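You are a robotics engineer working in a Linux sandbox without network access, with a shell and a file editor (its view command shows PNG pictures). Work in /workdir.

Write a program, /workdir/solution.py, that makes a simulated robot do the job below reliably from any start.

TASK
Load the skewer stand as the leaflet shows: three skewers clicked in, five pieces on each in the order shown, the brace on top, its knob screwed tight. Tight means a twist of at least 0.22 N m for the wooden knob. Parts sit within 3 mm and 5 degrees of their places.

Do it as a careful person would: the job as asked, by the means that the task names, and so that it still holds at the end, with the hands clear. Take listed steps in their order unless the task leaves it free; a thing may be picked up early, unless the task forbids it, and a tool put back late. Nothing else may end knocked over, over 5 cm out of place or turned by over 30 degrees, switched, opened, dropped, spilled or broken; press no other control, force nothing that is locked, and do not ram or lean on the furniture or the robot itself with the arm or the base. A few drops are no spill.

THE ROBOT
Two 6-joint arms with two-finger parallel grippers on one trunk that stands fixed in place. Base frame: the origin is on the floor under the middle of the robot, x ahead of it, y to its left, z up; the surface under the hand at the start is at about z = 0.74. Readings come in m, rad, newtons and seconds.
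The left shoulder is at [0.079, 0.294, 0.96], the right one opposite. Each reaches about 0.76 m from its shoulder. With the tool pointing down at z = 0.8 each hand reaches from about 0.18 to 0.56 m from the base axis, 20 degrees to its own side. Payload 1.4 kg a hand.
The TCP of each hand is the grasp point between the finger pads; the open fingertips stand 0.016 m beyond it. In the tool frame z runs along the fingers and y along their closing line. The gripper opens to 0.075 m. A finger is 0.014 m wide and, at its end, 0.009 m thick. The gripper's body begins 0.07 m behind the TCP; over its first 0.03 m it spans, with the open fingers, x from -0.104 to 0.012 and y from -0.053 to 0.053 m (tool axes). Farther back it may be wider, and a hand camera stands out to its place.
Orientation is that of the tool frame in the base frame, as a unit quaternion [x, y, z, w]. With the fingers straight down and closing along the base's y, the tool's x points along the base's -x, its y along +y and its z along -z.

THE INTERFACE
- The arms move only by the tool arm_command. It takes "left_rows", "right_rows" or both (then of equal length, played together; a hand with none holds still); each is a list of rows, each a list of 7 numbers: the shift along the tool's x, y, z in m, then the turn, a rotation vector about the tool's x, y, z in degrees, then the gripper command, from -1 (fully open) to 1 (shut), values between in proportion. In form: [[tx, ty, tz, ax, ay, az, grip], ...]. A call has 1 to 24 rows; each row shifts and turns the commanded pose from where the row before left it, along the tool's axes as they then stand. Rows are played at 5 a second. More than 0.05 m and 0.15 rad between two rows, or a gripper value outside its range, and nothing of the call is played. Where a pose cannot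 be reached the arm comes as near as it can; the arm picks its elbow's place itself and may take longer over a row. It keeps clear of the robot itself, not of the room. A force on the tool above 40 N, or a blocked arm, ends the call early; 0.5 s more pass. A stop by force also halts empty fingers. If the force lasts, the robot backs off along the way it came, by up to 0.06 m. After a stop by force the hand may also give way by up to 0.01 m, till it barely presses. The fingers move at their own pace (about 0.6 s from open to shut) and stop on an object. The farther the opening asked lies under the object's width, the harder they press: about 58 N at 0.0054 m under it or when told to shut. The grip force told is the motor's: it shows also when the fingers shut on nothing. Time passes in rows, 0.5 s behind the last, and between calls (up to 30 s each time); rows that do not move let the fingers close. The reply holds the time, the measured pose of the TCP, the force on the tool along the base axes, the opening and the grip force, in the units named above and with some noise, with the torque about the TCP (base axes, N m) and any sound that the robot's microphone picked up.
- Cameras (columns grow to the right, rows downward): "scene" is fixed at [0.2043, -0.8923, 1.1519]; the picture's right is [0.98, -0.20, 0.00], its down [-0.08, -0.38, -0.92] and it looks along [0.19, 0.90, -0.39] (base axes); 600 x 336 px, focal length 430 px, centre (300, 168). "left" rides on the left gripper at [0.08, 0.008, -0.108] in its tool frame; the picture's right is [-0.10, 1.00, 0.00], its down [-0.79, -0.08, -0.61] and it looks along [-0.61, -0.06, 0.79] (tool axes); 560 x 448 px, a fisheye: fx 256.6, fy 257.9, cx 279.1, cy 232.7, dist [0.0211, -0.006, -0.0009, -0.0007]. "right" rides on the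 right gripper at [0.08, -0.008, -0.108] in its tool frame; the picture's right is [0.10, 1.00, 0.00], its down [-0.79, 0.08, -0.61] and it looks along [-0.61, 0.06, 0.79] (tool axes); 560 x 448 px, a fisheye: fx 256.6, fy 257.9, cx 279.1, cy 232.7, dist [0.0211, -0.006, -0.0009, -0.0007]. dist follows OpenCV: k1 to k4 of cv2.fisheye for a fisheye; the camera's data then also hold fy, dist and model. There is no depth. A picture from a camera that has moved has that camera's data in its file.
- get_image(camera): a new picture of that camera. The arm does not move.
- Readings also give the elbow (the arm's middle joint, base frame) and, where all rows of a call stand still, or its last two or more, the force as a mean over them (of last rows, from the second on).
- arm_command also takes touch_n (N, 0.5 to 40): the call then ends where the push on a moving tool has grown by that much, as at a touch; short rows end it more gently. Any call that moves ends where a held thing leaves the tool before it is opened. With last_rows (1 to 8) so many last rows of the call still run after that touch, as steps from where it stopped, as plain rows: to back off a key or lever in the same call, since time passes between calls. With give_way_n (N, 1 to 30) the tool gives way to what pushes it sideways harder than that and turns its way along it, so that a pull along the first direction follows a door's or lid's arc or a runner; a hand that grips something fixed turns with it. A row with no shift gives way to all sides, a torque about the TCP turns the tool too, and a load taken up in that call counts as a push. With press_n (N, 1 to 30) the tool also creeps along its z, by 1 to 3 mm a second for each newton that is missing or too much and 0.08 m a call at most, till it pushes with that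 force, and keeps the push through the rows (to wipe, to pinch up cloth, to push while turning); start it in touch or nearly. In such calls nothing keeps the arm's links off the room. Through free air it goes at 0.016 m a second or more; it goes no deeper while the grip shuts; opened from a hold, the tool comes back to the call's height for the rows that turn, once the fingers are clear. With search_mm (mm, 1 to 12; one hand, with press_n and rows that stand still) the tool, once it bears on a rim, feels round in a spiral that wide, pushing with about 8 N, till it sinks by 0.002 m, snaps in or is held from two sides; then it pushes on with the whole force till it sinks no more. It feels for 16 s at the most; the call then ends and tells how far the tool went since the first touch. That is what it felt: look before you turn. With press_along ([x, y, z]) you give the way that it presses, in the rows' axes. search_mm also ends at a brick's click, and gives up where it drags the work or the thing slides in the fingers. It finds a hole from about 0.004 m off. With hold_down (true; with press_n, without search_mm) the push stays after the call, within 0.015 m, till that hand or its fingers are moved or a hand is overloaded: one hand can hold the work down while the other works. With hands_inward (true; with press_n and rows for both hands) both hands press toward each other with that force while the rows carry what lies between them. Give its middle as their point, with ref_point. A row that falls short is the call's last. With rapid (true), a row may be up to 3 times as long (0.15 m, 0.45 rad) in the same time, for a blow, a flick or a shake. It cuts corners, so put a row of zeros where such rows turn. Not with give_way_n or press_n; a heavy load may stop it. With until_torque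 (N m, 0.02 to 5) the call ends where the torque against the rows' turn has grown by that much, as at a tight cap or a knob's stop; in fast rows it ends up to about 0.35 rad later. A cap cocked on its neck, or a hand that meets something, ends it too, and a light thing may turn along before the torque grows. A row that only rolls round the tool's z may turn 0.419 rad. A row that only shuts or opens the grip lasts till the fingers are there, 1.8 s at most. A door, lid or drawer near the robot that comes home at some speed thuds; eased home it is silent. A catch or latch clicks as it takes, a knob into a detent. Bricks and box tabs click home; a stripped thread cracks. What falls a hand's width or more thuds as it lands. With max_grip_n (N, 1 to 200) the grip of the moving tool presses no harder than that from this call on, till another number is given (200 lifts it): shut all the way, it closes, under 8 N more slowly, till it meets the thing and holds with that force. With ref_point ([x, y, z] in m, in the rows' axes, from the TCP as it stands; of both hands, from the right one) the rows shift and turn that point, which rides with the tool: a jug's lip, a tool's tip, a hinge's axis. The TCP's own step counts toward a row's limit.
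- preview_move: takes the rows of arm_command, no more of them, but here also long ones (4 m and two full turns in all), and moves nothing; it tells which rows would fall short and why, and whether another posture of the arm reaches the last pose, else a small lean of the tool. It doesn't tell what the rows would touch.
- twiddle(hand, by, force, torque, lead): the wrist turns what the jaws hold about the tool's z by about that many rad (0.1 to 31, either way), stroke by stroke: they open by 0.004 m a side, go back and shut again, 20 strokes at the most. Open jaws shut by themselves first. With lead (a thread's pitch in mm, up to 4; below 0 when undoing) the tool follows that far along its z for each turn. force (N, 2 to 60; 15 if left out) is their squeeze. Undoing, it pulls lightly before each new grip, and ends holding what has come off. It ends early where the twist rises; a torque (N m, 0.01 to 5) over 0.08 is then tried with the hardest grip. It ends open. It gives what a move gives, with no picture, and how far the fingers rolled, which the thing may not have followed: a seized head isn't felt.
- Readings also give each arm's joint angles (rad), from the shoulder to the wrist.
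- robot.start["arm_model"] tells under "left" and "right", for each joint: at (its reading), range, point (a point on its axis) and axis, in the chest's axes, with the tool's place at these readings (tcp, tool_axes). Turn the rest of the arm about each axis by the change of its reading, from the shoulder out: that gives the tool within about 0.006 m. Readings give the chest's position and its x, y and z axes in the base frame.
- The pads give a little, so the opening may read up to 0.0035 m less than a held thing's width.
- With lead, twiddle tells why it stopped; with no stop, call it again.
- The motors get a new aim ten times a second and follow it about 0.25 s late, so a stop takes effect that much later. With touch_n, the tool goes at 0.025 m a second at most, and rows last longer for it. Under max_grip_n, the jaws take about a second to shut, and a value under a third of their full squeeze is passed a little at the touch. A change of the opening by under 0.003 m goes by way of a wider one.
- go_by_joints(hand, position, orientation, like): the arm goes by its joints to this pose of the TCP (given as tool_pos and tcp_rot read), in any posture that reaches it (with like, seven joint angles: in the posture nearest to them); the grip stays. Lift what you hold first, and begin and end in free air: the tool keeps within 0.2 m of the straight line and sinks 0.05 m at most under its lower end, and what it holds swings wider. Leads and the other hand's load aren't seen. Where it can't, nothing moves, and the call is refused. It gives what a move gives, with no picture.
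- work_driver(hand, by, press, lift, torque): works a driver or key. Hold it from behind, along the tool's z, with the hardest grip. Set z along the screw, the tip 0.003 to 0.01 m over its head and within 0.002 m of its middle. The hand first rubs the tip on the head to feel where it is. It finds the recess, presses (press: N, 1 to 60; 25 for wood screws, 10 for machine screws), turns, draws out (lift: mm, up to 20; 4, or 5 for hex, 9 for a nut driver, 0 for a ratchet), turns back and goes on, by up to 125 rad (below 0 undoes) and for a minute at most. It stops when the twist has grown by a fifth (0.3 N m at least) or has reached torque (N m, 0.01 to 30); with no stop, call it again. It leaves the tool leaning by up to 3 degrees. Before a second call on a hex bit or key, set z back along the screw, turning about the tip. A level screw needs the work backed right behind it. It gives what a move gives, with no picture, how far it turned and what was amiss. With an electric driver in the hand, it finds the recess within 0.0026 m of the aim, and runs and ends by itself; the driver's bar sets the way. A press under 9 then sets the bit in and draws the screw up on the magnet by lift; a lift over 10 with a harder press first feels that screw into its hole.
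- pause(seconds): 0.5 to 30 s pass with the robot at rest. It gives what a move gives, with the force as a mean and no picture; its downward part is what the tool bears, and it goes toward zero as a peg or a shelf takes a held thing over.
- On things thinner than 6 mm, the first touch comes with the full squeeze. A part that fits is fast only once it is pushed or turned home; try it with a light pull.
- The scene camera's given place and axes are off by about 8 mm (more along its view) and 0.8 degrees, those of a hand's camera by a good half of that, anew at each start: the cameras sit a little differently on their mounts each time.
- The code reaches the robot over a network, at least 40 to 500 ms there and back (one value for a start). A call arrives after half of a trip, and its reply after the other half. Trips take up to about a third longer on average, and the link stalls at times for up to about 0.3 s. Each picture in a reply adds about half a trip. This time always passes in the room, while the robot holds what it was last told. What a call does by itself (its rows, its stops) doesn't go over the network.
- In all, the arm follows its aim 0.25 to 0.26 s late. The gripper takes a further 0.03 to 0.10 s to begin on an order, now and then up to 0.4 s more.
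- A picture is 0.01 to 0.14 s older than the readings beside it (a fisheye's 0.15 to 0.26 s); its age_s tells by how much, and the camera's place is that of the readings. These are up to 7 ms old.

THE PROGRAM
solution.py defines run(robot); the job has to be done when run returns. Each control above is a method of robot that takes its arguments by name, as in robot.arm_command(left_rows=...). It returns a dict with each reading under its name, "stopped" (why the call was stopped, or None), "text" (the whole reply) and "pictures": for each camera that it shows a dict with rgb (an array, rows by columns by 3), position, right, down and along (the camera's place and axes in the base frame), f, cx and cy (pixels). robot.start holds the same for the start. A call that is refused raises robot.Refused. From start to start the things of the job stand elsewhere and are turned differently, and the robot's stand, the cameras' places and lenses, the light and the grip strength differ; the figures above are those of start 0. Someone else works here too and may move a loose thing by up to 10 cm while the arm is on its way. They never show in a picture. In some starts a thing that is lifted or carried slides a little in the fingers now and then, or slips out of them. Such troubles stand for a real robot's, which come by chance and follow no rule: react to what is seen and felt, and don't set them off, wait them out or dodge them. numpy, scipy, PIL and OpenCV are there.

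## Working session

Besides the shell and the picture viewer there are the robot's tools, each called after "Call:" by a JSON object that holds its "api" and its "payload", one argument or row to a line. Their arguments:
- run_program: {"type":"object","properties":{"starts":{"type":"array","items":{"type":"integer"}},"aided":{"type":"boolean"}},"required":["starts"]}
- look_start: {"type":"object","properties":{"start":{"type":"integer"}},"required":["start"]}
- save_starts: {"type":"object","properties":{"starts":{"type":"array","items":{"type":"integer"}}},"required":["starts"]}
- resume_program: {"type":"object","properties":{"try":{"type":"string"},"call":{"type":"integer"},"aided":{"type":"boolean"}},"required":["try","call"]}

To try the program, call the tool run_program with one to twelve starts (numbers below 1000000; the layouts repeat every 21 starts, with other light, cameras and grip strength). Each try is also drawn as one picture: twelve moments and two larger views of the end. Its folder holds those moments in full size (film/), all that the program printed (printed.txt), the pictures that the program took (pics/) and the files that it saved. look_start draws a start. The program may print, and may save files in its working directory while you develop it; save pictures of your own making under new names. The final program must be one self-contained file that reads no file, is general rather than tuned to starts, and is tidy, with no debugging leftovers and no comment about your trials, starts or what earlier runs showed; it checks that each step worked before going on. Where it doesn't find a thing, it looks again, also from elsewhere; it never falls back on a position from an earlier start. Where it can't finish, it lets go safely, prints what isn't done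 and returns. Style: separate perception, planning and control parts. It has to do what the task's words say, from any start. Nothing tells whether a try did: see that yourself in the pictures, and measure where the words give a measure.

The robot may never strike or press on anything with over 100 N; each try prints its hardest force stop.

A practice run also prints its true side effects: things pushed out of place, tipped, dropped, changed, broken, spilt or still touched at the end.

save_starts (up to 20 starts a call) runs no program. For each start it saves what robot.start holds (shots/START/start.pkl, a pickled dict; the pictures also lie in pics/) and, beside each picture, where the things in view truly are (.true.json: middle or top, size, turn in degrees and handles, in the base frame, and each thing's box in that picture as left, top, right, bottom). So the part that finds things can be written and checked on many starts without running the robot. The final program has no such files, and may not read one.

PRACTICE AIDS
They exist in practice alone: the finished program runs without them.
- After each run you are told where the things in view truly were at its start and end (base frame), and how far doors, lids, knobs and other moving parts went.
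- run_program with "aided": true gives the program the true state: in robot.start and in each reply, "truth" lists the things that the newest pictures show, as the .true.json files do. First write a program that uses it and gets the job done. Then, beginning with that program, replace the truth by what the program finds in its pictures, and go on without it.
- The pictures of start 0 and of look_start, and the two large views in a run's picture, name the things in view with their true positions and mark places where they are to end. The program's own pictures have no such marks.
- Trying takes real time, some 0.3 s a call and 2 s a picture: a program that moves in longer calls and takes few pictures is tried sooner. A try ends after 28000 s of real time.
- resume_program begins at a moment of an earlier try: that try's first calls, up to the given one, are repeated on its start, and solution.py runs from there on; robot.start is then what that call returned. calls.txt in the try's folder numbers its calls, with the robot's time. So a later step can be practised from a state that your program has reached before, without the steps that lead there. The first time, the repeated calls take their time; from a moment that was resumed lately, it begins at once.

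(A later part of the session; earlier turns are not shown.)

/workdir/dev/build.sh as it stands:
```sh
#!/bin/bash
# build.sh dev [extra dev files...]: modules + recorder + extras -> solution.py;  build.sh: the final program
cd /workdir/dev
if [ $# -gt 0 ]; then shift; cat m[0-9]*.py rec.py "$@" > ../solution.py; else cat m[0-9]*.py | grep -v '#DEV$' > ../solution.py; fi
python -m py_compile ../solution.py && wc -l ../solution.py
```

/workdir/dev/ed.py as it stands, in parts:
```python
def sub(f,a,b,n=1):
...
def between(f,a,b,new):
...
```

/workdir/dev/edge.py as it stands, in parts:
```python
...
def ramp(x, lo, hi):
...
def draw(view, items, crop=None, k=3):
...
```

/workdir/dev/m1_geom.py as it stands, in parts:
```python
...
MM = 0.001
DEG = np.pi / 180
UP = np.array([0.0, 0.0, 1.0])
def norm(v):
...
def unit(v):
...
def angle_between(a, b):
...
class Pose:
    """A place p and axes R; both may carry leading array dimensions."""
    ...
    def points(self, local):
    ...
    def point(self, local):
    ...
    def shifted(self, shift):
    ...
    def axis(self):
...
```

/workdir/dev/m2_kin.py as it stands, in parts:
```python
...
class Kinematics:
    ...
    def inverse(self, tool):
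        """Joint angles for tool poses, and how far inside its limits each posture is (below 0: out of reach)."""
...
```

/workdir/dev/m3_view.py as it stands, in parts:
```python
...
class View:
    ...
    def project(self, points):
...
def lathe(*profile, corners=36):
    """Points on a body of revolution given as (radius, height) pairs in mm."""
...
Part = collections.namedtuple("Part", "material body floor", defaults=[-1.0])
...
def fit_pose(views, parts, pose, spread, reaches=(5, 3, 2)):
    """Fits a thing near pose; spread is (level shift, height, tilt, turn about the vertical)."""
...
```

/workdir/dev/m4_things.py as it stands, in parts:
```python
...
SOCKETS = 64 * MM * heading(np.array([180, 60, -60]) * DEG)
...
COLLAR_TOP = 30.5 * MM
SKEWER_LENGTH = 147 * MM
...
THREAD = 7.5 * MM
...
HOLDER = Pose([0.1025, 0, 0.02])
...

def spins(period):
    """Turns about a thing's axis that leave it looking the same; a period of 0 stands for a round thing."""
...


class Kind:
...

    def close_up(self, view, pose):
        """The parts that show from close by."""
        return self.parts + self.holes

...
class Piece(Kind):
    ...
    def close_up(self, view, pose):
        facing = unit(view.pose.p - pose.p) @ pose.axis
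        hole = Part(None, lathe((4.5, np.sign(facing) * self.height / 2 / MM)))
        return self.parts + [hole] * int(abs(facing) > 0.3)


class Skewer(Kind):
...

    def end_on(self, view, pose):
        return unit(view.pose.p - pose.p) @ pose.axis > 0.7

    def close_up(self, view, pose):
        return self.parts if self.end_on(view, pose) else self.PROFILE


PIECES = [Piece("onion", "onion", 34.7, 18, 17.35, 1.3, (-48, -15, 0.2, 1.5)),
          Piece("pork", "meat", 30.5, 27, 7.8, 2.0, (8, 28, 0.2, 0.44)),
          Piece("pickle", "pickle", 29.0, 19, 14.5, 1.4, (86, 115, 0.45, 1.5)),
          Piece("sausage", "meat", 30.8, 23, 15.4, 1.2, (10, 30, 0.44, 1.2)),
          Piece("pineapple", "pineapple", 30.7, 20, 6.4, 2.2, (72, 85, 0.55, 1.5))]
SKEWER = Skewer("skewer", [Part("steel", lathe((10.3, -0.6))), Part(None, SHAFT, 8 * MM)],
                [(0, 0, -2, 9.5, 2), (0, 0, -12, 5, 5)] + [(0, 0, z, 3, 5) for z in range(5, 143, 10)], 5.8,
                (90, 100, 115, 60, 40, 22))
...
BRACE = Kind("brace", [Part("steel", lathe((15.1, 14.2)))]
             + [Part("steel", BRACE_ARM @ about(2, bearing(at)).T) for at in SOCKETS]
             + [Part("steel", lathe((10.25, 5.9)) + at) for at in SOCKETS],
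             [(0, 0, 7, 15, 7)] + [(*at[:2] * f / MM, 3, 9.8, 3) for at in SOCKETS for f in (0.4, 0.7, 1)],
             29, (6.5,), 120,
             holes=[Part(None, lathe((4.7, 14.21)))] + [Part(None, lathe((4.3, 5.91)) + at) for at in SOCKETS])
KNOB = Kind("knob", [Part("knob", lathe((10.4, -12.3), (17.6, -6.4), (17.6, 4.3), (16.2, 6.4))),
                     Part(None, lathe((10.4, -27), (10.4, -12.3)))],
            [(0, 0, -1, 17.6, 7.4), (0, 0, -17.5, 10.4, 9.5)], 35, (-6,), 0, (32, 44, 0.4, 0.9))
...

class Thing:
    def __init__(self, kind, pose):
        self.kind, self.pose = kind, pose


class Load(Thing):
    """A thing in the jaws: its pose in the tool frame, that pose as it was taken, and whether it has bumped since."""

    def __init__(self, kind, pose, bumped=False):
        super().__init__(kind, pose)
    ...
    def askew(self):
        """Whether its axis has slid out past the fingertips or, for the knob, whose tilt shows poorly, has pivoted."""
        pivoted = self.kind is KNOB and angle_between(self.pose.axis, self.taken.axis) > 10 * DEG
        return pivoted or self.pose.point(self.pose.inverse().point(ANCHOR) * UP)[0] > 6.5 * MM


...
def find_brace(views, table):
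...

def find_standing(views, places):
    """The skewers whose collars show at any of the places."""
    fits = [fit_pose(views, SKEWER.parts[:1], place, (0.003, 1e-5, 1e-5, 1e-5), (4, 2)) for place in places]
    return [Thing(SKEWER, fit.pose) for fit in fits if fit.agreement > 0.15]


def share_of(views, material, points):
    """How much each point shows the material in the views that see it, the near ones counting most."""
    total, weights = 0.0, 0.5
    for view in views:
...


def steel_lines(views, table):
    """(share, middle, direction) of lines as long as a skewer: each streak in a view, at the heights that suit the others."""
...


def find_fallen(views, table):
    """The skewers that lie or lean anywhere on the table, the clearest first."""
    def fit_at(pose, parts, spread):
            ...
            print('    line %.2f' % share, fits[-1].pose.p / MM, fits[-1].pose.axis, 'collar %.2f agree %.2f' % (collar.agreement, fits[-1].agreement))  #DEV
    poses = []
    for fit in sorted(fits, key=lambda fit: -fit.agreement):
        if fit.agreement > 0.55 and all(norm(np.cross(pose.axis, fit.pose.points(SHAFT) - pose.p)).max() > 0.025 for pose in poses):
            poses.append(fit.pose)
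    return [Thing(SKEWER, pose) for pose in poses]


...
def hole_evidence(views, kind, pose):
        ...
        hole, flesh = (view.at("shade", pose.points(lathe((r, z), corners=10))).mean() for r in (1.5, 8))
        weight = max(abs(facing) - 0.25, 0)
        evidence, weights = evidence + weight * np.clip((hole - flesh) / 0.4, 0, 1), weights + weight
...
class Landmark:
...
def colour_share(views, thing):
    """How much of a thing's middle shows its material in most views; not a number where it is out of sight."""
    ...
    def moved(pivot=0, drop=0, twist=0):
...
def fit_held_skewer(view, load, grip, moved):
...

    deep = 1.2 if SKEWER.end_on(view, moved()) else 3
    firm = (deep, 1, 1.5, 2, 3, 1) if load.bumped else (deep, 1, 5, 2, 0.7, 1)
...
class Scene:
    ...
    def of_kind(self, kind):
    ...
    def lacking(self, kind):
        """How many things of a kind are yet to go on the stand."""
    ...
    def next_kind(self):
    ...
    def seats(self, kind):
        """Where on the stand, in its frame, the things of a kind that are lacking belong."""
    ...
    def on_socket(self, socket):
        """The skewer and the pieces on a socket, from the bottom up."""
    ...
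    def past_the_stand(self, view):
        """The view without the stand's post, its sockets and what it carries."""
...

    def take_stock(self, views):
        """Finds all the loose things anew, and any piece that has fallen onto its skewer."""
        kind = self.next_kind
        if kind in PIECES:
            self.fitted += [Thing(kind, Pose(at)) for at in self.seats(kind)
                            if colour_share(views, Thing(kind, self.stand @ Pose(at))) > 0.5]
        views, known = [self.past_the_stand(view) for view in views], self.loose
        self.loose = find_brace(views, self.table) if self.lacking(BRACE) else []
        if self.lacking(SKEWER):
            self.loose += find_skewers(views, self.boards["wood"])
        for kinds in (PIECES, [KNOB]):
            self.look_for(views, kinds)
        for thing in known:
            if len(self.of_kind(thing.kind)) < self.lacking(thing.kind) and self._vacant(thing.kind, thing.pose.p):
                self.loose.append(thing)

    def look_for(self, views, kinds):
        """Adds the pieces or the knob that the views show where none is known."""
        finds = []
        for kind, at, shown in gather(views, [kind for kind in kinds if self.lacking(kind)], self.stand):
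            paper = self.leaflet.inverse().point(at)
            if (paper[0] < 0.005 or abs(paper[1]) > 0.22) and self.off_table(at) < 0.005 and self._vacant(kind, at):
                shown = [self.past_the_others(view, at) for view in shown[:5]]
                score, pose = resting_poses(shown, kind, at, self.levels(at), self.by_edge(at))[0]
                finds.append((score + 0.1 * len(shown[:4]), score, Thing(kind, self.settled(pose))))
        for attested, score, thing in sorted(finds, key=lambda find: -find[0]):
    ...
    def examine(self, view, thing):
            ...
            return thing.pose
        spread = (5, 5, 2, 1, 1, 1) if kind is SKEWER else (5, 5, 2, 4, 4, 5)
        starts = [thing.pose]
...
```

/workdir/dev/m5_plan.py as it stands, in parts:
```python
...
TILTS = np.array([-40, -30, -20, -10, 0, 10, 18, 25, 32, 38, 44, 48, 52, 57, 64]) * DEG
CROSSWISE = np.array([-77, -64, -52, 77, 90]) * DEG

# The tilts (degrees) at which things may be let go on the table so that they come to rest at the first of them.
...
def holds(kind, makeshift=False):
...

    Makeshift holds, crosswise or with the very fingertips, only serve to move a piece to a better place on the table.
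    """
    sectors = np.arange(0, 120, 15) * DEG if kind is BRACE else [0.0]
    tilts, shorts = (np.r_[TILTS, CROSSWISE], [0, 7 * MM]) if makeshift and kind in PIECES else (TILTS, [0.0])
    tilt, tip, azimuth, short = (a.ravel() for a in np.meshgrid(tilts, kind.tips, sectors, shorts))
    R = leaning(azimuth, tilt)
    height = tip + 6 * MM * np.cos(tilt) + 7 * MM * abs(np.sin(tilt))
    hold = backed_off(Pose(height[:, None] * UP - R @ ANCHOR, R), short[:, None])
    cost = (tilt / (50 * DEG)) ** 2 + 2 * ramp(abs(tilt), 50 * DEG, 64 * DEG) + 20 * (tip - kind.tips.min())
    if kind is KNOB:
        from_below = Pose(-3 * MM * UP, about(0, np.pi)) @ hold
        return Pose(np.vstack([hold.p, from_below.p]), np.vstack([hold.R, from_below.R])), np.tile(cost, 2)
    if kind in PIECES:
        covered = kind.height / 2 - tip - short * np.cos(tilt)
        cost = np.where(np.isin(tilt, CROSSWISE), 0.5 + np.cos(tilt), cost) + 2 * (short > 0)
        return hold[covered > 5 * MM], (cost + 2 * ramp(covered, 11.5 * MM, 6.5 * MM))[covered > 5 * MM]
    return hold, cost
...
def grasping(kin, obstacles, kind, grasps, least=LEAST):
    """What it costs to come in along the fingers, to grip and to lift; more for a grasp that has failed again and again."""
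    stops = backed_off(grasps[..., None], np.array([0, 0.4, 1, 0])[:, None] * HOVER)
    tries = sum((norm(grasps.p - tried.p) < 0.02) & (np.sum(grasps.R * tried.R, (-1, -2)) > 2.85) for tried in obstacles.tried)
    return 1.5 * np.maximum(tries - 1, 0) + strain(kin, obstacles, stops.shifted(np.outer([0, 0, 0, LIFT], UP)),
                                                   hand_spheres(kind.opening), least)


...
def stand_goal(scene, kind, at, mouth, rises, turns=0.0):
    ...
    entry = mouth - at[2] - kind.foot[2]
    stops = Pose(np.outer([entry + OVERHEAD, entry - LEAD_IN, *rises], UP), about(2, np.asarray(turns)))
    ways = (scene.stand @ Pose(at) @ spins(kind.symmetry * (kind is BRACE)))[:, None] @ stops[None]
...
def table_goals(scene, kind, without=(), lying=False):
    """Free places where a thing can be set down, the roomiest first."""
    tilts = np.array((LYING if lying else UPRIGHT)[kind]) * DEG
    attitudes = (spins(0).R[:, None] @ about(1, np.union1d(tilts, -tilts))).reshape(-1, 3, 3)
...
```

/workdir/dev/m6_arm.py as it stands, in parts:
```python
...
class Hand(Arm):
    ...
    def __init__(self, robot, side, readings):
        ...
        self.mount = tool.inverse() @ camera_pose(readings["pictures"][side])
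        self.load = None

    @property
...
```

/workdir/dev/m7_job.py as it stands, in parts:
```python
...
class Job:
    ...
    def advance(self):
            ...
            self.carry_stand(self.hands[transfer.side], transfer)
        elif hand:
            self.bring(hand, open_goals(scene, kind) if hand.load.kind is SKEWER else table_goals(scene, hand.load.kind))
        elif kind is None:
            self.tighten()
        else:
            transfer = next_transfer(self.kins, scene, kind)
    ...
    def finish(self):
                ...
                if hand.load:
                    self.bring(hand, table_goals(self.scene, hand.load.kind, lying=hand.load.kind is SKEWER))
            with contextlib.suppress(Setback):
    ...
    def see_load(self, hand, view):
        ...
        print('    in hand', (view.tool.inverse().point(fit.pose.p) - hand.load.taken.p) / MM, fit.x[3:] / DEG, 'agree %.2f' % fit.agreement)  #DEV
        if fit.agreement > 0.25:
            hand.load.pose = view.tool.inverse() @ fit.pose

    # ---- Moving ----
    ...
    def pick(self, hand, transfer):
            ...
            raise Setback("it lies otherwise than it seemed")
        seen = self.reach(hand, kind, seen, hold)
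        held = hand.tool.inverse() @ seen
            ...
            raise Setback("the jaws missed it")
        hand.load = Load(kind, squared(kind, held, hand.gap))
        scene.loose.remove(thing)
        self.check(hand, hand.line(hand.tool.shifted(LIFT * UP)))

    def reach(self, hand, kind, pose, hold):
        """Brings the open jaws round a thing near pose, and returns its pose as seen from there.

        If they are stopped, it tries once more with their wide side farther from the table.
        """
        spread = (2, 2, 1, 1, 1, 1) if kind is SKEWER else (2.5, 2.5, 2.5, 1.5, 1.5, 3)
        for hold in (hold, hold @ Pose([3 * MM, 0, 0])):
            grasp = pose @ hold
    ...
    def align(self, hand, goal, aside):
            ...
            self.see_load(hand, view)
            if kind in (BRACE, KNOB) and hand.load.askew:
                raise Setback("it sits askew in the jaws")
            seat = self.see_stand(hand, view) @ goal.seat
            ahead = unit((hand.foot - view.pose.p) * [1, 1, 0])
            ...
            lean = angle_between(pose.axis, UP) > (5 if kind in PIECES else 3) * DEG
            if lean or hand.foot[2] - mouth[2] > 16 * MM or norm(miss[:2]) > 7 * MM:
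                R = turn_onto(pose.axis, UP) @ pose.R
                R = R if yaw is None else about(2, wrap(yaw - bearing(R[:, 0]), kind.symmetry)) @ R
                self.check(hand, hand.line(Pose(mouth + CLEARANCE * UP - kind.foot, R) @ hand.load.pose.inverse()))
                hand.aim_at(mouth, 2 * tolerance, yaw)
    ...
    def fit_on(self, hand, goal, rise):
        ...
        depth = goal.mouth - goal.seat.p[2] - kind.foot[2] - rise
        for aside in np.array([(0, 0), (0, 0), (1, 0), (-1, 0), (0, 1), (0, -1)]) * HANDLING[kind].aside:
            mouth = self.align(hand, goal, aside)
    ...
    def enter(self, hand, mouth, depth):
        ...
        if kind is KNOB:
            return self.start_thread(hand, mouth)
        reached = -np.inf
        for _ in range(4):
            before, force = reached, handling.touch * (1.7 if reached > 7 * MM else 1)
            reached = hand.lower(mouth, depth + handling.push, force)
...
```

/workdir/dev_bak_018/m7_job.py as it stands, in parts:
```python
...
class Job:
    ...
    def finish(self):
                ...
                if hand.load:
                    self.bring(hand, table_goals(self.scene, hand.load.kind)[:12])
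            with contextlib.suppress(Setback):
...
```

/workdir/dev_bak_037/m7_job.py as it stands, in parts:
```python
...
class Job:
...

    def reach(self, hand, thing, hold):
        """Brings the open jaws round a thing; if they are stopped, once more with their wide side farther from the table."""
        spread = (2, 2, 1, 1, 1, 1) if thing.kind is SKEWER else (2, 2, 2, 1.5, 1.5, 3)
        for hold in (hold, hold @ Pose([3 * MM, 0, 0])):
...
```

```bash
cd /workdir/dev; cat > _e.py <<'EOF'
from ed import *
f='m4_things.py'
sub(f,'''    def end_on(self, view, pose):
        return unit(view.pose.p - pose.p) @ pose.axis > 0.7

    def close_up(self, view, pose):
        return self.parts if self.end_on(view, pose) else self.PROFILE
''','''    def close_up(self, view, pose):
        return self.parts if facing(view, pose) > 0.4 else self.PROFILE
''')
sub(f,'''        facing = unit(view.pose.p - pose.p) @ pose.axis
        hole = Part(None, lathe((4.5, np.sign(facing) * self.height / 2 / MM)))
        return self.parts + [hole] * int(abs(facing) > 0.3)
''','''        hole = Part(None, lathe((4.5, np.sign(facing(view, pose)) * self.height / 2 / MM)))
        return self.parts + [hole] * int(abs(facing(view, pose)) > 0.3)
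''')
sub(f,'''        facing = unit(view.pose.p - pose.p) @ pose.axis
        z = np.sign(facing) * kind.height / 2 / MM
''','''        z = np.sign(facing(view, pose)) * kind.height / 2 / MM
''')
sub(f,"weight = max(abs(facing) - 0.25, 0)","weight = max(abs(facing(view, pose)) - 0.25, 0)")
sub(f,"deep = 1.2 if SKEWER.end_on(view, moved()) else 3","deep = 1.2 if facing(view, moved()) > 0.7 else 2.5")
sub(f,'''def spins(period):''','''def facing(view, pose):
    """The cosine of the angle between a thing's axis and the way to the camera."""
    return unit(view.pose.p - pose.p) @ pose.axis


def spins(period):''')
sub(f,'''class Thing:
    def __init__(self, kind, pose):
        self.kind, self.pose = kind, pose
''','''class Thing:
    def __init__(self, kind, pose):
        self.kind, self.pose = kind, pose

    @property
    def in_holder(self):
        """Whether it is a skewer that stands in a hole."""
        return self.kind is SKEWER and self.pose.axis[2] > 0.98
''')
sub(f,'''def find_fallen(views, table):
    """The skewers that lie or lean anywhere on the table, the clearest first."""''','''def find_fallen(views, table, standing):
    """The skewers, other than those standing, that lie or lean anywhere on the table, the clearest first."""''')
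sub(f,'''    poses = []
    for fit in sorted(fits''','''    poses = [thing.pose for thing in standing]
    for fit in sorted(fits''')
sub(f,"    return [Thing(SKEWER, pose) for pose in poses]\n","    return [Thing(SKEWER, pose) for pose in poses[len(standing):]]\n")
between(f,'    def take_stock(self, views):','    def look_for(','''    def take_stock(self, views):
        """Finds all the loose things anew, and any piece or knob that has come to rest in its place on the stand."""
        kind, known = self.next_kind, [thing for thing in self.loose if thing.kind is not SKEWER]
        if kind and kind.skin:
            seated = [Pose(at + THREAD * UP * (kind is KNOB)) for at in self.seats(kind)]
            self.fitted += [Thing(kind, pose) for pose in seated if colour_share(views, Thing(kind, self.stand @ pose)) > 0.5]
        self.loose = self.find_skewers(views) if kind is SKEWER else []
        views = [self.past_the_stand(view) for view in views]
        if self.lacking(BRACE):
            self.loose += find_brace(views, self.table)
        for kinds in (PIECES, [KNOB]):
            self.look_for(views, kinds)
        for thing in known:
            if len(self.of_kind(thing.kind)) < self.lacking(thing.kind) and self._vacant(thing.kind, thing.pose.p):
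                self.loose.append(thing)

    def find_skewers(self, views):
        """The loose skewers: in the holder, not clicked in their sockets, or fallen."""
        places = [self.boards["wood"] @ HOLDER @ Pose([0, y, 0.0145]) for y in (-0.055, 0, 0.055)]
        skewers = find_standing(views, places + [self.stand @ Pose(at + 3 * MM * UP) for at in self.seats(SKEWER)])
        if len(skewers) < self.lacking(SKEWER):
            skewers += find_fallen([self.past_the_stand(view) for view in views], self.table, skewers)
        return skewers

''')
sub(f,"spread = (5, 5, 2, 1, 1, 1) if kind is SKEWER else (5, 5, 2, 4, 4, 5)","spread = (5, 5, 2, 1, 1, 1) if thing.in_holder else (5, 5, 2, 4, 4, 5)")
EOF
python3 _e.py; cat ed.py; grep -n "find_skewers" -A14 ../dev_bak_040/m4_things.py | head -30; cat > _a.py <<'EOF'
from off import *
import sys
for r,s,i in [(41,436,0),(41,436,1),(41,436,2),(41,438,0),(41,438,1),(41,438,2),(19,7,0)]:
    job,V=cached_search(r,s,i);S=job.scene;t=time.time()
    places=[S.boards["wood"] @ HOLDER @ Pose([0, y, 0.0145]) for y in (-0.055, 0, 0.055)]+[S.stand @ Pose(at + 3 * MM * UP) for at in S.seats(SKEWER)]
    print(r,s,i,'lacking',S.lacking(SKEWER),[round(fit_pose(V, SKEWER.parts[:1], p, (0.003, 1e-5, 1e-5, 1e-5), (4, 2)).agreement,2) for p in places])
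    for th in S.find_skewers(V): print('  ->',th.pose.p/MM,th.pose.axis)
    print('  %.1fs'%(time.time()-t))
for i in range(3):
    job,V=cached_search(41,424,i);S=job.scene
    print(S.next_kind.name,[colour_share(V,Thing(KNOB,S.stand@Pose(at+(THREAD+d*MM)*UP))) for at in S.seats(KNOB) for d in (-7,0,5)])
EOF
python3 _a.py
```

```text
def sub(f,a,b,n=1):
    s=open(f).read(); assert s.count(a)==n,(f,a,s.count(a)); open(f,'w').write(s.replace(a,b))
def between(f,a,b,new):
    s=open(f).read(); assert s.count(a)==1,(f,a,s.count(a)); i=s.index(a); j=s.index(b,i+1); open(f,'w').write(s[:i]+new+s[j:])
236:def find_skewers(views, board):
237-    """The skewers that stand in the holder on the wooden board."""
238-    fits = [fit_pose(views, SKEWER.parts[:1], board @ HOLDER @ Pose([0, y, 0.0145]), (0.003, 1e-5, 1e-5, 1e-5), (4, 2))
239-            for y in (0.055, 0.0, -0.055)]
240-    return [Thing(SKEWER, fit.pose) for fit in fits if fit.agreement > 0.15]
241-
242-
243-def spot(view, kinds):
244-    """(kind, middle) for each patch that has the colour and about the size of a thing on the table."""
245-    spots = []
246-    for kind in kinds:
247-        for blob in view.blobs(kind.name, 30):
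248-            at = view.on_level(blob.mean(0), TABLE + (0.022 if kind is KNOB else BOARD / 2 + kind.height / 2))
249-            if kind.matches(view, blob) and 0.15 < at[0] < 0.9 and abs(at[1]) < 0.7:
250-                rim = silhouette(view, Pose(at), kind.parts[0].body)[1]
--
604:            self.loose += find_skewers(views, self.boards["wood"])
605-        for kinds in (PIECES, [KNOB]):
606-            self.look_for(views, kinds)
607-        for thing in known:
608-            if len(self.of_kind(thing.kind)) < self.lacking(thing.kind) and self._vacant(thing.kind, thing.pose.p):
609-                self.loose.append(thing)
610-
611-    def look_for(self, views, kinds):
612-        """Adds the pieces or the knob that the views show where none is known."""
613-        finds = []
614-        for kind, at, shown in gather(views, [kind for kind in kinds if self.lacking(kind)], self.stand):
615-            paper = self.leaflet.inverse().point(at)
616-            if (paper[0] < 0.005 or abs(paper[1]) > 0.22) and self.off_table(at) < 0.005 and self._vacant(kind, at):
617-                shown = [self.past_the_others(view, at) for view in shown[:5]]
41 436 0 lacking 2 [0.64, 0.0, 0.0, 0.01, 0.06]
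    line 0.86 [ 396.939 -139.977  758.349] [-0.206  0.978  0.043] collar 0.77 agree 0.89
    line 0.54 [ 388.356 -333.3    764.55 ] [-0.663 -0.481  0.573] collar 0.38 agree 0.26
    line 0.54 [ 611.135 -111.688  758.997] [-0.584 -0.483  0.652] collar 0.33 agree 0.33
    line 0.49 [ 661.444 -263.059  709.61 ] [-0.673 -0.183  0.716] collar 0.29 agree 0.31
    line 0.49 [539.868 -51.958 842.546] [ 0.465 -0.667 -0.582] collar 0.35 agree 0.33
    line 0.47 [ 348.095 -363.633  779.598] [ 0.799  0.543 -0.257] collar 0.36 agree 0.31
  -> [ 485.094 -455.933  774.499] [-0.  0.  1.]
  -> [ 396.939 -139.977  758.349] [-0.206  0.978  0.043]
  11.6s
41 436 1 lacking 1 [0.02, 0.01, 0.0, 0.04]
    line 0.87 [ 396.457 -140.651  758.015] [-0.208  0.977  0.05 ] collar 0.75 agree 0.87
    line 0.62 [ 360.813 -438.209  781.227] [-0.393  0.463  0.795] collar 0.48 agree 0.36
    line 0.49 [ 614.963 -269.427  757.743] [-0.569 -0.285  0.771] collar 0.36 agree 0.30
    line 0.47 [ 639.187 -129.964  776.117] [0.572 0.141 0.808] collar 0.46 agree 0.36
    line 0.47 [584.984 -26.307 785.057] [ 0.291 -0.898 -0.329] collar 0.35 agree 0.34
    line 0.46 [621.112  11.469 746.425] [ 0.026 -0.998 -0.053] collar 0.52 agree 0.42
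  -> [ 396.457 -140.651  758.015] [-0.208  0.977  0.05 ]
  12.1s
41 436 2 lacking 1 [0.04, 0.0, 0.01, 0.07]
    line 0.75 [ 359.928 -356.133  776.739] [-0.497 -0.302  0.813] collar 0.39 agree 0.35
    line 0.74 [ 396.104 -139.227  758.573] [-0.206  0.977  0.045] collar 0.69 agree 0.86
    line 0.45 [ 376.809 -435.986  747.76 ] [-0.275  0.861  0.428] collar 0.43 agree 0.28
    line 0.45 [ 614.751 -267.359  758.977] [-0.551 -0.179  0.815] collar 0.34 agree 0.32
    line 0.43 [ 664.255 -276.313  821.347] [-0.706  0.048  0.706] collar 0.51 agree 0.39
    line 0.43 [573.182  66.375 810.197] [-0.568  0.182  0.802] collar 0.36 agree 0.34
  -> [ 396.104 -139.227  758.573] [-0.206  0.977  0.045]
  11.7s
41 438 0 lacking 3 [0.51, 0.49, 0.03, 0.16, 0.16, 0.02]
  -> [ 567.576 -361.05   774.499] [0. 0. 1.]
  -> [ 552.405 -307.922  774.499] [0. 0. 1.]
  -> [406.252 -75.197 773.504] [ 0. -0.  1.]
  -> [507.703 -11.098 773.504] [ 0. -0.  1.]
  0.3s
41 438 1 lacking 1 [0.01, 0.01, 0.01, 0.13]
    line 0.77 [ 386.148 -164.335  761.19 ] [0.153 0.982 0.111] collar 0.64 agree 0.82
    line 0.53 [ 536.291 -480.027  740.122] [-0.777  0.207  0.594] collar 0.50 agree 0.38
    line 0.48 [604.316   3.206 808.18 ] [ 0.515 -0.764 -0.389] collar 0.36 agree 0.35
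    line 0.43 [ 705.545 -135.176  723.047] [-0.642  0.442  0.627] collar 0.34 agree 0.33
    line 0.42 [740.912 -87.389 850.926] [-0.546 -0.115 -0.83 ] collar 0.48 agree 0.37
    line 0.42 [ 690.981 -135.036  736.613] [-0.36   0.875  0.324] collar 0.36 agree 0.37
  -> [ 386.148 -164.335  761.19 ] [0.153 0.982 0.111]
  11.5s
41 438 2 lacking 1 [0.03, 0.05, 0.07, 0.15]
  -> [404.731 -76.445 773.502] [ 0. -0.  1.]
  0.2s
19 7 0 lacking 3 [0.0, 0.0, 0.06, 0.01, 0.05, 0.2]
    line 0.76 [ 490.947 -110.145  757.814] [0.971 0.204 0.121] collar 0.73 agree 0.78
    line 0.74 [ 398.818 -273.547  762.605] [ 0.256 -0.963 -0.084] collar 0.68 agree 0.69
    line 0.73 [ 433.137 -327.135  759.945] [-0.633  0.768 -0.103] collar 0.54 agree 0.63
    line 0.47 [ 620.679 -234.009  758.057] [-0.639 -0.306  0.705] collar 0.32 agree 0.25
    line 0.47 [ 621.341 -234.714  757.408] [-0.65  -0.257  0.715] collar 0.33 agree 0.25
    line 0.46 [ 672.3   -228.529  707.228] [-0.583 -0.166  0.796] collar 0.33 agree 0.26
  -> [ 475.636 -184.97   773.493] [0. 0. 1.]
  -> [ 490.947 -110.145  757.814] [0.971 0.204 0.121]
  -> [ 398.818 -273.547  762.605] [ 0.256 -0.963 -0.084]
  -> [ 433.137 -327.135  759.945] [-0.633  0.768 -0.103]
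  13.5s
knob [np.float32(0.6514307), np.float32(0.84748316), np.float32(0.8038142)]
knob [np.float32(0.68222076), np.float32(0.83293974), np.float32(0.7128879)]
knob [np.float32(0.6257454), np.float32(0.8694107), np.float32(0.8278339)]
```

```bash
cd /workdir/dev; cat > _a.py <<'EOF'
from off import *
import re
P=[];N=[];K=[]
for d in sorted(glob.glob('/workdir/runs/0[34]*_start*')):
    r,s=map(int,re.findall(r'(\d+)_start(\d+)',d)[0])
    if r<37 or not glob.glob(d+'/log_00.pkl'): continue
    log=[e for f in sorted(glob.glob(d+'/log*.pkl'))[:1] for e in pickle.load(open(f,'rb'))]
    try: job,V=survey_views(log)
    except Exception as e: print(r,s,e); continue
    S=job.scene
    places=[S.boards["wood"] @ HOLDER @ Pose([0, y, 0.0145]) for y in (-0.055, 0, 0.055)]+[S.stand @ Pose(at + 3 * MM * UP) for at in S.seats(SKEWER)]
    a=[round(fit_pose(V, SKEWER.parts[:1], p, (0.003, 1e-5, 1e-5, 1e-5), (4, 2)).agreement,2) for p in places]
    b=[round(float(share_of(V,'steel',p.points(lathe((7,0)))).mean()),2) for p in places]
    k=colour_share(V,Thing(KNOB,S.stand@Pose(S.seats(KNOB)[0]+THREAD*UP)))
    print(r,s,a,b,'%.2f'%k)
EOF
python3 _a.py
```

```text
37 222 [0.55, 0.56, 0.47, 0.03, 0.05, 0.15] [0.58, 0.59, 0.64, 0.03, 0.15, 0.06] 0.00
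37 223 [0.47, 0.51, 0.58, 0.05, 0.07, 0.12] [0.7, 0.71, 0.74, 0.27, 0.1, 0.03] 0.00
37 226 [0.55, 0.58, 0.5, 0.04, 0.07, 0.11] [0.69, 0.6, 0.7, 0.13, 0.32, 0.09] 0.00
37 227 [0.42, 0.48, 0.39, 0.07, 0.11, 0.05] [0.51, 0.62, 0.59, 0.09, 0.14, 0.05] 0.00
37 228 [0.53, 0.48, 0.44, 0.05, 0.08, 0.03] [0.58, 0.62, 0.63, 0.08, 0.13, 0.04] 0.00
37 229 [0.48, 0.42, 0.39, 0.06, 0.03, 0.05] [0.53, 0.4, 0.49, 0.08, 0.1, 0.05] 0.00
38 0 min() iterable argument is empty
39 210 [0.43, 0.44, 0.42, 0.0, 0.03, 0.07] [0.65, 0.68, 0.65, 0.0, 0.1, 0.04] 0.00
39 219 [0.43, 0.44, 0.44, 0.07, 0.14, 0.06] [0.47, 0.61, 0.53, 0.1, 0.15, 0.04] 0.00
39 223 [0.53, 0.47, 0.52, 0.03, 0.02, 0.07] [0.7, 0.7, 0.74, 0.27, 0.09, 0.03] 0.00
39 229 [0.43, 0.44, 0.41, 0.06, 0.04, 0.05] [0.56, 0.51, 0.51, 0.08, 0.1, 0.05] 0.00
40 300 [0.44, 0.53, 0.6, 0.04, 0.03, 0.07] [0.56, 0.54, 0.61, 0.03, 0.22, 0.03] 0.07
40 301 [0.52, 0.5, 0.45, 0.02, 0.08, 0.11] [0.63, 0.65, 0.66, 0.02, 0.14, 0.05] 0.00
40 302 [0.47, 0.52, 0.44, 0.01, 0.05, 0.09] [0.54, 0.58, 0.57, 0.02, 0.23, 0.03] 0.00
40 303 [0.38, 0.32, 0.38, 0.05, 0.05, 0.06] [0.43, 0.43, 0.41, 0.07, 0.1, 0.02] 0.00
40 304 [0.52, 0.48, 0.43, 0.03, 0.11, 0.05] [0.54, 0.51, 0.53, 0.03, 0.16, 0.02] 0.00
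40 305 [0.49, 0.46, 0.45, 0.02, 0.05, 0.09] [0.53, 0.53, 0.57, 0.02, 0.25, 0.03] 0.01
40 308 [0.42, 0.41, 0.4, 0.06, 0.07, 0.07] [0.4, 0.45, 0.45, 0.05, 0.14, 0.03] 0.00
40 309 [0.59, 0.6, 0.54, 0.09, 0.05, 0.02] [0.61, 0.65, 0.66, 0.22, 0.25, 0.02] 0.00
41 421 [0.42, 0.34, 0.43, 0.03, 0.03, 0.11] [0.62, 0.61, 0.67, 0.02, 0.13, 0.05] 0.00
41 422 [0.5, 0.37, 0.48, 0.05, 0.11, 0.07] [0.49, 0.5, 0.5, 0.1, 0.15, 0.05] 0.00
41 423 [0.41, 0.44, 0.53, 0.0, 0.03, 0.05] [0.62, 0.63, 0.58, 0.0, 0.12, 0.04] 0.00
41 424 [0.56, 0.42, 0.5, 0.06, 0.14, 0.11] [0.54, 0.55, 0.6, 0.1, 0.15, 0.09] 0.00
41 425 [0.5, 0.49, 0.44, 0.02, 0.03, 0.06] [0.66, 0.67, 0.63, 0.01, 0.09, 0.02] 0.00
41 432 [0.62, 0.53, 0.52, 0.03, 0.08, 0.11] [0.53, 0.61, 0.6, 0.04, 0.17, 0.04] 0.00
41 436 [0.54, 0.52, 0.52, 0.02, 0.05, 0.09] [0.66, 0.59, 0.65, 0.04, 0.25, 0.05] 0.00
41 437 [0.43, 0.38, 0.36, 0.08, 0.13, 0.11] [0.5, 0.58, 0.57, 0.11, 0.14, 0.06] 0.00
41 438 [0.4, 0.42, 0.4, 0.06, 0.11, 0.06] [0.47, 0.54, 0.45, 0.1, 0.14, 0.04] 0.00
41 440 [0.52, 0.42, 0.42, 0.0, 0.02, 0.06] [0.62, 0.58, 0.61, 0.01, 0.11, 0.02] 0.01
```

```bash
cd /workdir/dev; cat > _a.py <<'EOF'
from off import *
for r,s,i in [(41,436,0),(41,436,1),(41,436,2),(41,438,0),(41,438,1),(41,438,2),(19,7,0)]:
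    job,V=cached_search(r,s,i);S=job.scene;t=time.time()
    places=[S.stand @ Pose(at + (COLLAR_TOP+3 * MM) * UP) for at in SOCKETS]
    F=[fit_pose(V, SKEWER.parts[:1], p, (0.003, 1e-5, 1e-5, 1e-5), (4, 2)) for p in places]
    print(r,s,i,[len(S.on_socket(k)) for k in range(3)],[round(f.agreement,2) for f in F],[round(float(share_of(V,'brass',f.pose.points(0.6*SKEWER.parts[0].body)).mean()),2) for f in F])
EOF
python3 _a.py
```

```text
41 436 0 [0, 0, 1] [0.01, 0.06, 0.54] [0.7, 0.29, 0.0]
41 436 1 [0, 1, 1] [0.04, 0.43, 0.52] [0.53, 0.0, 0.0]
41 436 2 [0, 1, 1] [0.07, 0.4, 0.54] [0.43, 0.0, 0.0]
41 438 0 [0, 0, 0] [0.16, 0.16, 0.02] [0.29, 0.24, 0.32]
41 438 1 [0, 1, 1] [0.13, 0.42, 0.52] [0.32, 0.0, 0.0]
41 438 2 [0, 1, 1] [0.15, 0.4, 0.44] [0.25, 0.0, 0.0]
19 7 0 [0, 0, 0] [0.01, 0.05, 0.2] [0.76, 0.33, 0.27]
```

```bash
cd /workdir/dev; cat > _e.py <<'EOF'
from ed import *
f='m4_things.py'
s=open(f).read()
i=s.index('def find_standing(');j=s.index('def share_of(');k=s.index('def steel_lines(')
s=s[:i]+s[j:k]+'''def find_standing(views, places):
    """The skewers whose collars show at any of the places."""
    collar = SKEWER.parts[0]
    fits = [fit_pose(views, [collar], place, (0.003, 1e-5, 1e-5, 1e-5), (4, 2)) for place in places]
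    return [Thing(SKEWER, fit.pose) for fit in fits
            if fit.agreement > 0.15 and share_of(views, "brass", fit.pose.points(0.6 * collar.body)).mean() < 0.12]


'''+s[k:]
open(f,'w').write(s)
f='m5_plan.py'
sub(f,'''    Makeshift holds, crosswise or with the very fingertips, only serve to move a piece to a better place on the table.
    """
    sectors = np.arange(0, 120, 15) * DEG if kind is BRACE else [0.0]
    tilts, shorts = (np.r_[TILTS, CROSSWISE], [0, 7 * MM]) if makeshift and kind in PIECES else (TILTS, [0.0])
    tilt, tip, azimuth, short = (a.ravel() for a in np.meshgrid(tilts, kind.tips, sectors, shorts))
''','''    Makeshift holds, crosswise or with the very fingertips, only serve to move a thing to a better place on the table.
    """
    sectors = np.arange(0, 120, 15) * DEG if kind is BRACE else [0.0]
    tilts = np.r_[TILTS, CROSSWISE] if makeshift and (kind in PIECES or kind is SKEWER) else TILTS
    shorts = [0, 7 * MM] if makeshift and kind in PIECES else [0.0]
    tilt, tip, azimuth, short = (a.ravel() for a in np.meshgrid(tilts, kind.tips, sectors, shorts))
''')
sub(f,'''    cost = (tilt / (50 * DEG)) ** 2 + 2 * ramp(abs(tilt), 50 * DEG, 64 * DEG) + 20 * (tip - kind.tips.min())
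    if kind is KNOB:
''','''    cost = (tilt / (50 * DEG)) ** 2 + 2 * ramp(abs(tilt), 50 * DEG, 64 * DEG)
    cost = np.where(np.isin(tilt, CROSSWISE), 0.5 + np.cos(tilt), cost) + 20 * abs(tip - kind.tips[0]) + 2 * (short > 0)
    if kind is SKEWER:
        fits_in = hold.inverse().point(SKEWER_LENGTH * UP)[:, 2] > -64 * MM
        return backed_off(hold, -3 * MM * (abs(tilt) > 45 * DEG)[:, None])[fits_in], cost[fits_in]
    if kind is KNOB:
''')
sub(f,'''        cost = np.where(np.isin(tilt, CROSSWISE), 0.5 + np.cos(tilt), cost) + 2 * (short > 0)
        return hold[''','''        return hold[''')
sub(f,'''    """What it costs to come in along the fingers, to grip and to lift; more for a grasp that has failed again and again."""
''','''    """What it costs to come in along the fingers, to grip and to lift; more for a grasp that has failed again and again.

    A lying skewer is so thin that the fingertips have to go right down to what it lies on.
    """
    rises = np.outer([6 * MM * (kind is SKEWER), 0, 0, LIFT], UP)
''')
sub(f,'''strain(kin, obstacles, stops.shifted(np.outer([0, 0, 0, LIFT], UP)),
                                                   hand_spheres(kind.opening), least)''','''strain(kin, obstacles, stops.shifted(rises), hand_spheres(kind.opening), least)''')
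sub(f,"[entry + OVERHEAD, entry - LEAD_IN, *rises]","[entry + OVERHEAD * (2 if kind is SKEWER else 1), entry - LEAD_IN, *rises]")
f='m7_job.py'
sub(f,'''        elif hand:
            self.bring(hand, open_goals(scene, kind) if hand.load.kind is SKEWER else table_goals(scene, hand.load.kind))
''','''        elif hand:
            hand.retries += 1
            again = hand.load.kind is SKEWER and hand.retries % 3
            self.bring(hand, open_goals(scene, kind) if again else resting_goals(scene, hand.load.kind))
''')
sub(f,"self.bring(hand, table_goals(self.scene, hand.load.kind, lying=hand.load.kind is SKEWER))","self.bring(hand, resting_goals(self.scene, hand.load.kind))")
sub(f,"resting_goals(scene, hand.load.kind)","table_goals(scene, hand.load.kind)")
sub(f,"resting_goals(self.scene, hand.load.kind)","table_goals(self.scene, hand.load.kind)")
sub('m5_plan.py',"(LYING if lying else UPRIGHT)[kind]","(LYING if lying or kind is SKEWER else UPRIGHT)[kind]")
sub('m6_arm.py',"        self.load = None\n","        self.load, self.retries = None, 0\n")
sub(f,"        hand.load = Load(kind, squared(kind, held, hand.gap))\n","        hand.load, hand.retries = Load(kind, squared(kind, held, hand.gap), bumped=not thing.in_holder), 0\n")
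sub(f,"seen = self.reach(hand, kind, seen, hold)","seen = self.reach(hand, Thing(kind, seen), hold)")
sub(f,'''    def reach(self, hand, kind, pose, hold):
        """Brings the open jaws round a thing near pose, and returns its pose as seen from there.
''','''    def reach(self, hand, thing, hold):
        """Brings the open jaws round a thing, and returns its pose as seen from there.
''')
sub(f,'''        spread = (2, 2, 1, 1, 1, 1) if kind is SKEWER else (2.5, 2.5, 2.5, 1.5, 1.5, 3)
''','''        kind, pose, spread = thing.kind, thing.pose, (2, 2, 1, 1, 1, 1) if thing.in_holder else (2.5, 2.5, 2.5, 1.5, 1.5, 3)
''')
sub(f,'''        if fit.agreement > 0.25:
            hand.load.pose = view.tool.inverse() @ fit.pose
''','''        if fit.agreement > (0.5 if hand.load.kind is SKEWER else 0.25):
            hand.load.pose = view.tool.inverse() @ fit.pose
''')
sub(f,'''            if kind in (BRACE, KNOB) and hand.load.askew:
                raise Setback("it sits askew in the jaws")
''','''            if kind not in PIECES and hand.load.askew:
                hand.load = Load(kind, hand.load.pose, bumped=True)
                raise Setback("it sits askew in the jaws")
''')
sub(f,'''            if lean or hand.foot[2] - mouth[2] > 16 * MM or norm(miss[:2]) > 7 * MM:
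                R =''','''            if lean or hand.foot[2] - mouth[2] > 16 * MM or norm(miss[:2]) > 7 * MM:
                if hand.foot[2] < mouth[2] + 2 * MM:
                    hand.line(hand.tool.shifted((mouth[2] + CLEARANCE - hand.foot[2]) * UP))
                R =''')
sub(f,"np.array([(0, 0), (0, 0), (1, 0), (-1, 0), (0, 1), (0, -1)])","np.array([(0, 0), (0, 0), (1, 0), (-1, 0), (0, 1), (0, -1), (2, 0), (-2, 0)])")
sub(f,'''            return self.start_thread(hand, mouth)
''','''            return self.start_thread(hand, mouth)
        if kind is SKEWER and hand.foot[2] > mouth[2] and hand.read("contact_force")[2] > 3.5:
            return False
''')
f='m4_things.py'
sub(f,'''        """Whether its axis has slid out past the fingertips or, for the knob, whose tilt shows poorly, has pivoted."""
        pivoted = self.kind is KNOB and angle_between''','''        """Whether its axis has slid out past the fingertips or, for a skewer or the knob, has pivoted."""
        pivoted = self.kind in (SKEWER, KNOB) and angle_between''')
EOF
python3 _e.py; grep -n "bumped" m*.py; ./build.sh dev; cat > _a.py <<'EOF'
from off import *
h,c=holds(SKEWER);print(len(c));
for r,s,i in [(41,436,1),(41,438,1),(19,7,0)]:
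    job,V=cached_search(r,s,i);S=job.scene;S.tried=[]
    S.loose=[t for t in S.loose if t.kind is not SKEWER]+S.find_skewers(V)
    for th in S.of_kind(SKEWER):
        t=time.time()
        tr=cheapest(transfers(job.kins,S,[th],open_goals(S,SKEWER)).values())
        def show(tr): 
            if not tr: return None
            return (tr.side,'cost %.2f'%tr.cost,'tilt %.0f hold %.0f at %.0f'%(angle_between(tr.grasp.axis,-UP)/DEG,np.arctan2(-tr.hold.R[2,0],-tr.hold.R[2,2])/DEG,tr.hold.point(ANCHOR)[2]/MM),tr.end.p/MM,tr.end.axis)
        print(s,th.pose.p/MM,'direct',show(tr),'%.1fs'%(time.time()-t));t=time.time()
        print('     detour',show(detour(job.kins,S,th,open_goals(S,SKEWER))),'%.1fs'%(time.time()-t))
EOF
python3 _a.py | grep -v line
```

```text
m4_things.py:143:    """A thing in the jaws: its pose in the tool frame, that pose as it was taken, and whether it has bumped since."""
m4_things.py:145:    def __init__(self, kind, pose, bumped=False):
m4_things.py:147:        self.taken, self.bumped = pose, bumped
m4_things.py:533:    firm = (deep, 1, 1.5, 2, 3, 1) if load.bumped else (deep, 1, 5, 2, 0.7, 1)
m7_job.py:238:        hand.load, hand.retries = Load(kind, squared(kind, held, hand.gap), bumped=not thing.in_holder), 0
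m7_job.py:337:                hand.load = Load(kind, hand.load.pose, bumped=True)
m7_job.py:369:            hand.load = Load(kind, hand.load.pose, bumped=True)
2558 ../solution.py
63
436 [ 396.457 -140.651  758.015] direct ('left', 'cost 0.83', 'tilt 47 hold -40 at 99', array([ 342.335, -114.768,  770.507]), array([0., 0., 1.])) 0.2s
     detour ('left', 'cost 1.51', 'tilt 47 hold -40 at 99', array([647.416, 384.416, 750.317]), array([-0.999,  0.   ,  0.052])) 0.5s
438 [ 386.148 -164.335  761.19 ] direct ('left', 'cost 1.25', 'tilt 54 hold -30 at 109', array([404.45 , -73.008, 770.507]), array([ 0., -0.,  1.])) 0.3s
     detour None 0.0s
7 [ 490.947 -110.145  757.814] direct None 0.0s
     detour None 0.0s
7 [ 398.818 -273.547  762.605] direct None 0.1s
     detour None 0.0s
7 [ 433.137 -327.135  759.945] direct ('right', 'cost 5.63', 'tilt 33 hold 64 at 108', array([ 470.807, -174.622,  770.493]), array([0., 0., 1.])) 0.2s
     detour None 0.0s
```

```bash
cd /workdir/dev; cat > _e.py <<'EOF'
from ed import *
f='m5_plan.py'
sub(f,"CROSSWISE = np.array([-77, -64, -52, 77, 90]) * DEG","CROSSWISE = np.array([-77, -64, -52, 77, 90]) * DEG\nUPENDED = np.array([-128, -116, -103, -90, 103, 116, 128]) * DEG")
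sub(f,'''    tilts = np.r_[TILTS, CROSSWISE] if makeshift and (kind in PIECES or kind is SKEWER) else TILTS
''','''    tilts = np.r_[TILTS, CROSSWISE if kind in PIECES else np.r_[CROSSWISE, UPENDED] if kind is SKEWER else []] if makeshift else TILTS
''')
sub(f,"np.where(np.isin(tilt, CROSSWISE), 0.5 + np.cos(tilt), cost)","np.where(np.isin(tilt, TILTS), cost, 0.5 + abs(np.cos(tilt)))")
EOF
python3 _e.py; cat > _a.py <<'EOF'
from off import *
for r,s,i in [(41,436,1),(41,438,1),(19,7,0)]:
    job,V=cached_search(r,s,i);S=job.scene;S.tried=[]
    fn='/workdir/dev/cache/sk_%d.pkl'%s
    if not glob.glob(fn): pickle.dump(enc(S.find_skewers(V)),open(fn,'wb'))
    S.loose=[t for t in S.loose if t.kind is not SKEWER]+dec(pickle.load(open(fn,'rb')))
    for th in S.of_kind(SKEWER):
        h,c=holds(SKEWER,True);print(s,th.pose.p/MM,th.pose.axis)
        for side,kin in job.kins.items():
            g,cost=picking(kin,Obstacles(S,[th]),th,h)
            print('  ',side,['%.0f@%.0f:%.1f'%(np.arctan2(-h.R[k,2,0],-h.R[k,2,2])/DEG,h[k].point(ANCHOR)[2]/MM,cost[k]) for k in np.flatnonzero(np.isfinite(cost))])
        def show(tr): 
            if not tr: return None
            return (tr.side,'cost %.2f'%tr.cost,'tilt %.0f hold %.0f at %.0f'%(angle_between(tr.grasp.axis,-UP)/DEG,np.arctan2(-tr.hold.R[2,0],-tr.hold.R[2,2])/DEG,tr.hold.point(ANCHOR)[2]/MM),tr.end.p/MM,tr.end.axis)
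        t=time.time();print('     detour',show(detour(job.kins,S,th,open_goals(S,SKEWER))),'%.1fs'%(time.time()-t),len(table_goals(S,SKEWER,[th])))
    if s==7: sheet([draw(v,[(v.project(t.pose.points(np.outer(np.arange(-19,147,8)*MM,UP))),(255,0,0)) for t in S.of_kind(SKEWER)],k=1) for v in V[5:11]],'a',3)
EOF
python3 _a.py | grep -v line
```

```text
436 [ 396.457 -140.651  758.015] [-0.208  0.977  0.05 ]
   left ['-40@99:0.0', '-77@97:0.3', '-64@98:0.3', '-52@97:0.2', '-90@97:0.8', '-40@109:0.5', '-77@107:1.7', '-64@108:1.4', '-52@107:0.7', '-90@107:1.7', '-40@124:1.8', '-40@69:0.0', '-77@67:1.3', '-64@68:0.1', '-52@67:0.1', '-90@67:1.6', '-77@47:1.7', '-64@48:1.2', '-52@47:0.7']
   right ['64@98:2.1', '77@97:0.8', '90@97:0.2', '103@96:0.1', '116@95:0.1', '128@94:0.5', '64@108:2.3', '77@107:1.8', '90@107:0.8', '103@106:0.5', '116@105:0.5', '128@104:0.8', '64@123:3.2', '77@122:2.0', '57@68:2.2', '64@68:0.9', '77@67:0.0', '90@67:0.0', '103@66:0.5', '116@65:1.9', '64@48:0.4', '77@47:0.0', '90@47:1.1', '103@46:1.9', '116@45:2.2', '128@44:2.4']
     detour ('left', 'cost 1.51', 'tilt 47 hold -40 at 99', array([647.416, 384.416, 750.317]), array([-0.999,  0.   ,  0.052])) 0.7s 1
438 [ 386.148 -164.335  761.19 ] [0.153 0.982 0.111]
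   left ['-40@99:0.8', '-30@99:1.0', '48@97:3.2', '-77@97:1.1', '-64@98:1.3', '-52@97:1.4', '-40@109:0.1', '-30@109:0.2', '44@109:2.8', '48@107:2.1', '52@107:1.7', '57@108:1.8', '64@108:2.6', '-77@107:0.4', '-64@108:0.3', '-52@107:0.3', '-90@107:0.8', '-40@124:0.1', '-30@124:0.1', '38@124:2.4', '44@124:1.3', '48@122:1.2', '52@122:1.1', '57@123:0.8', '64@123:0.6', '-77@122:0.0', '-64@123:0.0', '-52@122:0.1', '77@122:0.6', '90@122:1.3', '-103@121:1.3', '-90@122:0.0', '-40@69:0.1', '-30@69:0.4', '-77@67:0.0', '-64@68:0.0', '-52@67:0.1', '-103@66:3.7', '-90@67:0.6', '-77@47:1.8', '-64@48:1.0', '-52@47:1.2', '-90@47:3.7']
   right ['57@98:2.6', '64@98:1.5', '77@97:1.1', '90@97:1.2', '103@96:1.5', '116@95:1.7', '128@94:1.8', '57@108:1.6', '64@108:0.8', '77@107:0.5', '90@107:0.7', '103@106:0.9', '116@105:1.1', '128@104:1.2', '57@123:0.8', '64@123:0.0', '77@122:0.0', '90@122:0.0', '103@121:0.0', '116@120:0.0', '128@119:0.0', '57@68:2.7', '64@68:1.1', '77@67:0.4', '90@67:0.1', '-116@65:1.6', '103@66:0.1', '116@65:0.1', '128@64:0.1', '57@48:1.4', '64@48:1.1', '77@47:1.2', '90@47:1.6', '-116@45:2.8', '-103@46:1.4', '103@46:1.9', '116@45:1.0', '128@44:0.8', '57@30:2.0', '64@30:2.0', '77@29:2.1', '90@29:2.0', '-116@27:2.3', '-103@28:2.5', '-90@29:1.9', '103@28:1.9', '116@27:1.5', '128@26:1.7']
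     detour None 0.0s 0
7 [ 490.947 -110.145  757.814] [0.971 0.204 0.121]
   left ['90@97:2.7', '103@96:0.1', '116@95:0.0', '128@94:1.5', '103@106:0.1', '116@105:0.0', '128@104:1.3', '103@121:0.3', '116@120:0.1', '128@119:1.7', '90@67:1.1', '103@66:1.0', '116@65:1.0', '103@28:0.8', '116@27:1.1']
   right ['103@96:0.8', '116@95:0.0', '128@94:1.5', '103@106:2.1', '116@105:0.0', '128@104:1.3', '116@120:0.0', '128@119:1.7', '103@66:0.8', '116@65:1.0', '90@29:1.4', '103@28:0.2', '116@27:0.4']
     detour None 0.0s 0
7 [ 398.818 -273.547  762.605] [ 0.256 -0.963 -0.084]
   left []
   right ['103@28:2.2', '116@27:1.9', '128@26:2.0']
     detour None 0.0s 0
7 [ 433.137 -327.135  759.945] [-0.633  0.768 -0.103]
   left ['-52@97:1.3', '-64@108:3.1', '-52@107:0.2']
   right ['64@98:2.1', '-64@98:2.1', '-52@97:1.3', '77@97:1.1', '90@97:1.4', '103@96:2.4', '64@108:1.8', '-77@107:2.3', '-64@108:0.5', '-52@107:0.3', '77@107:0.7', '90@107:0.9', '77@122:0.7', '90@122:1.0', '-90@122:0.8', '103@121:1.4']
     detour None 0.0s 0
```

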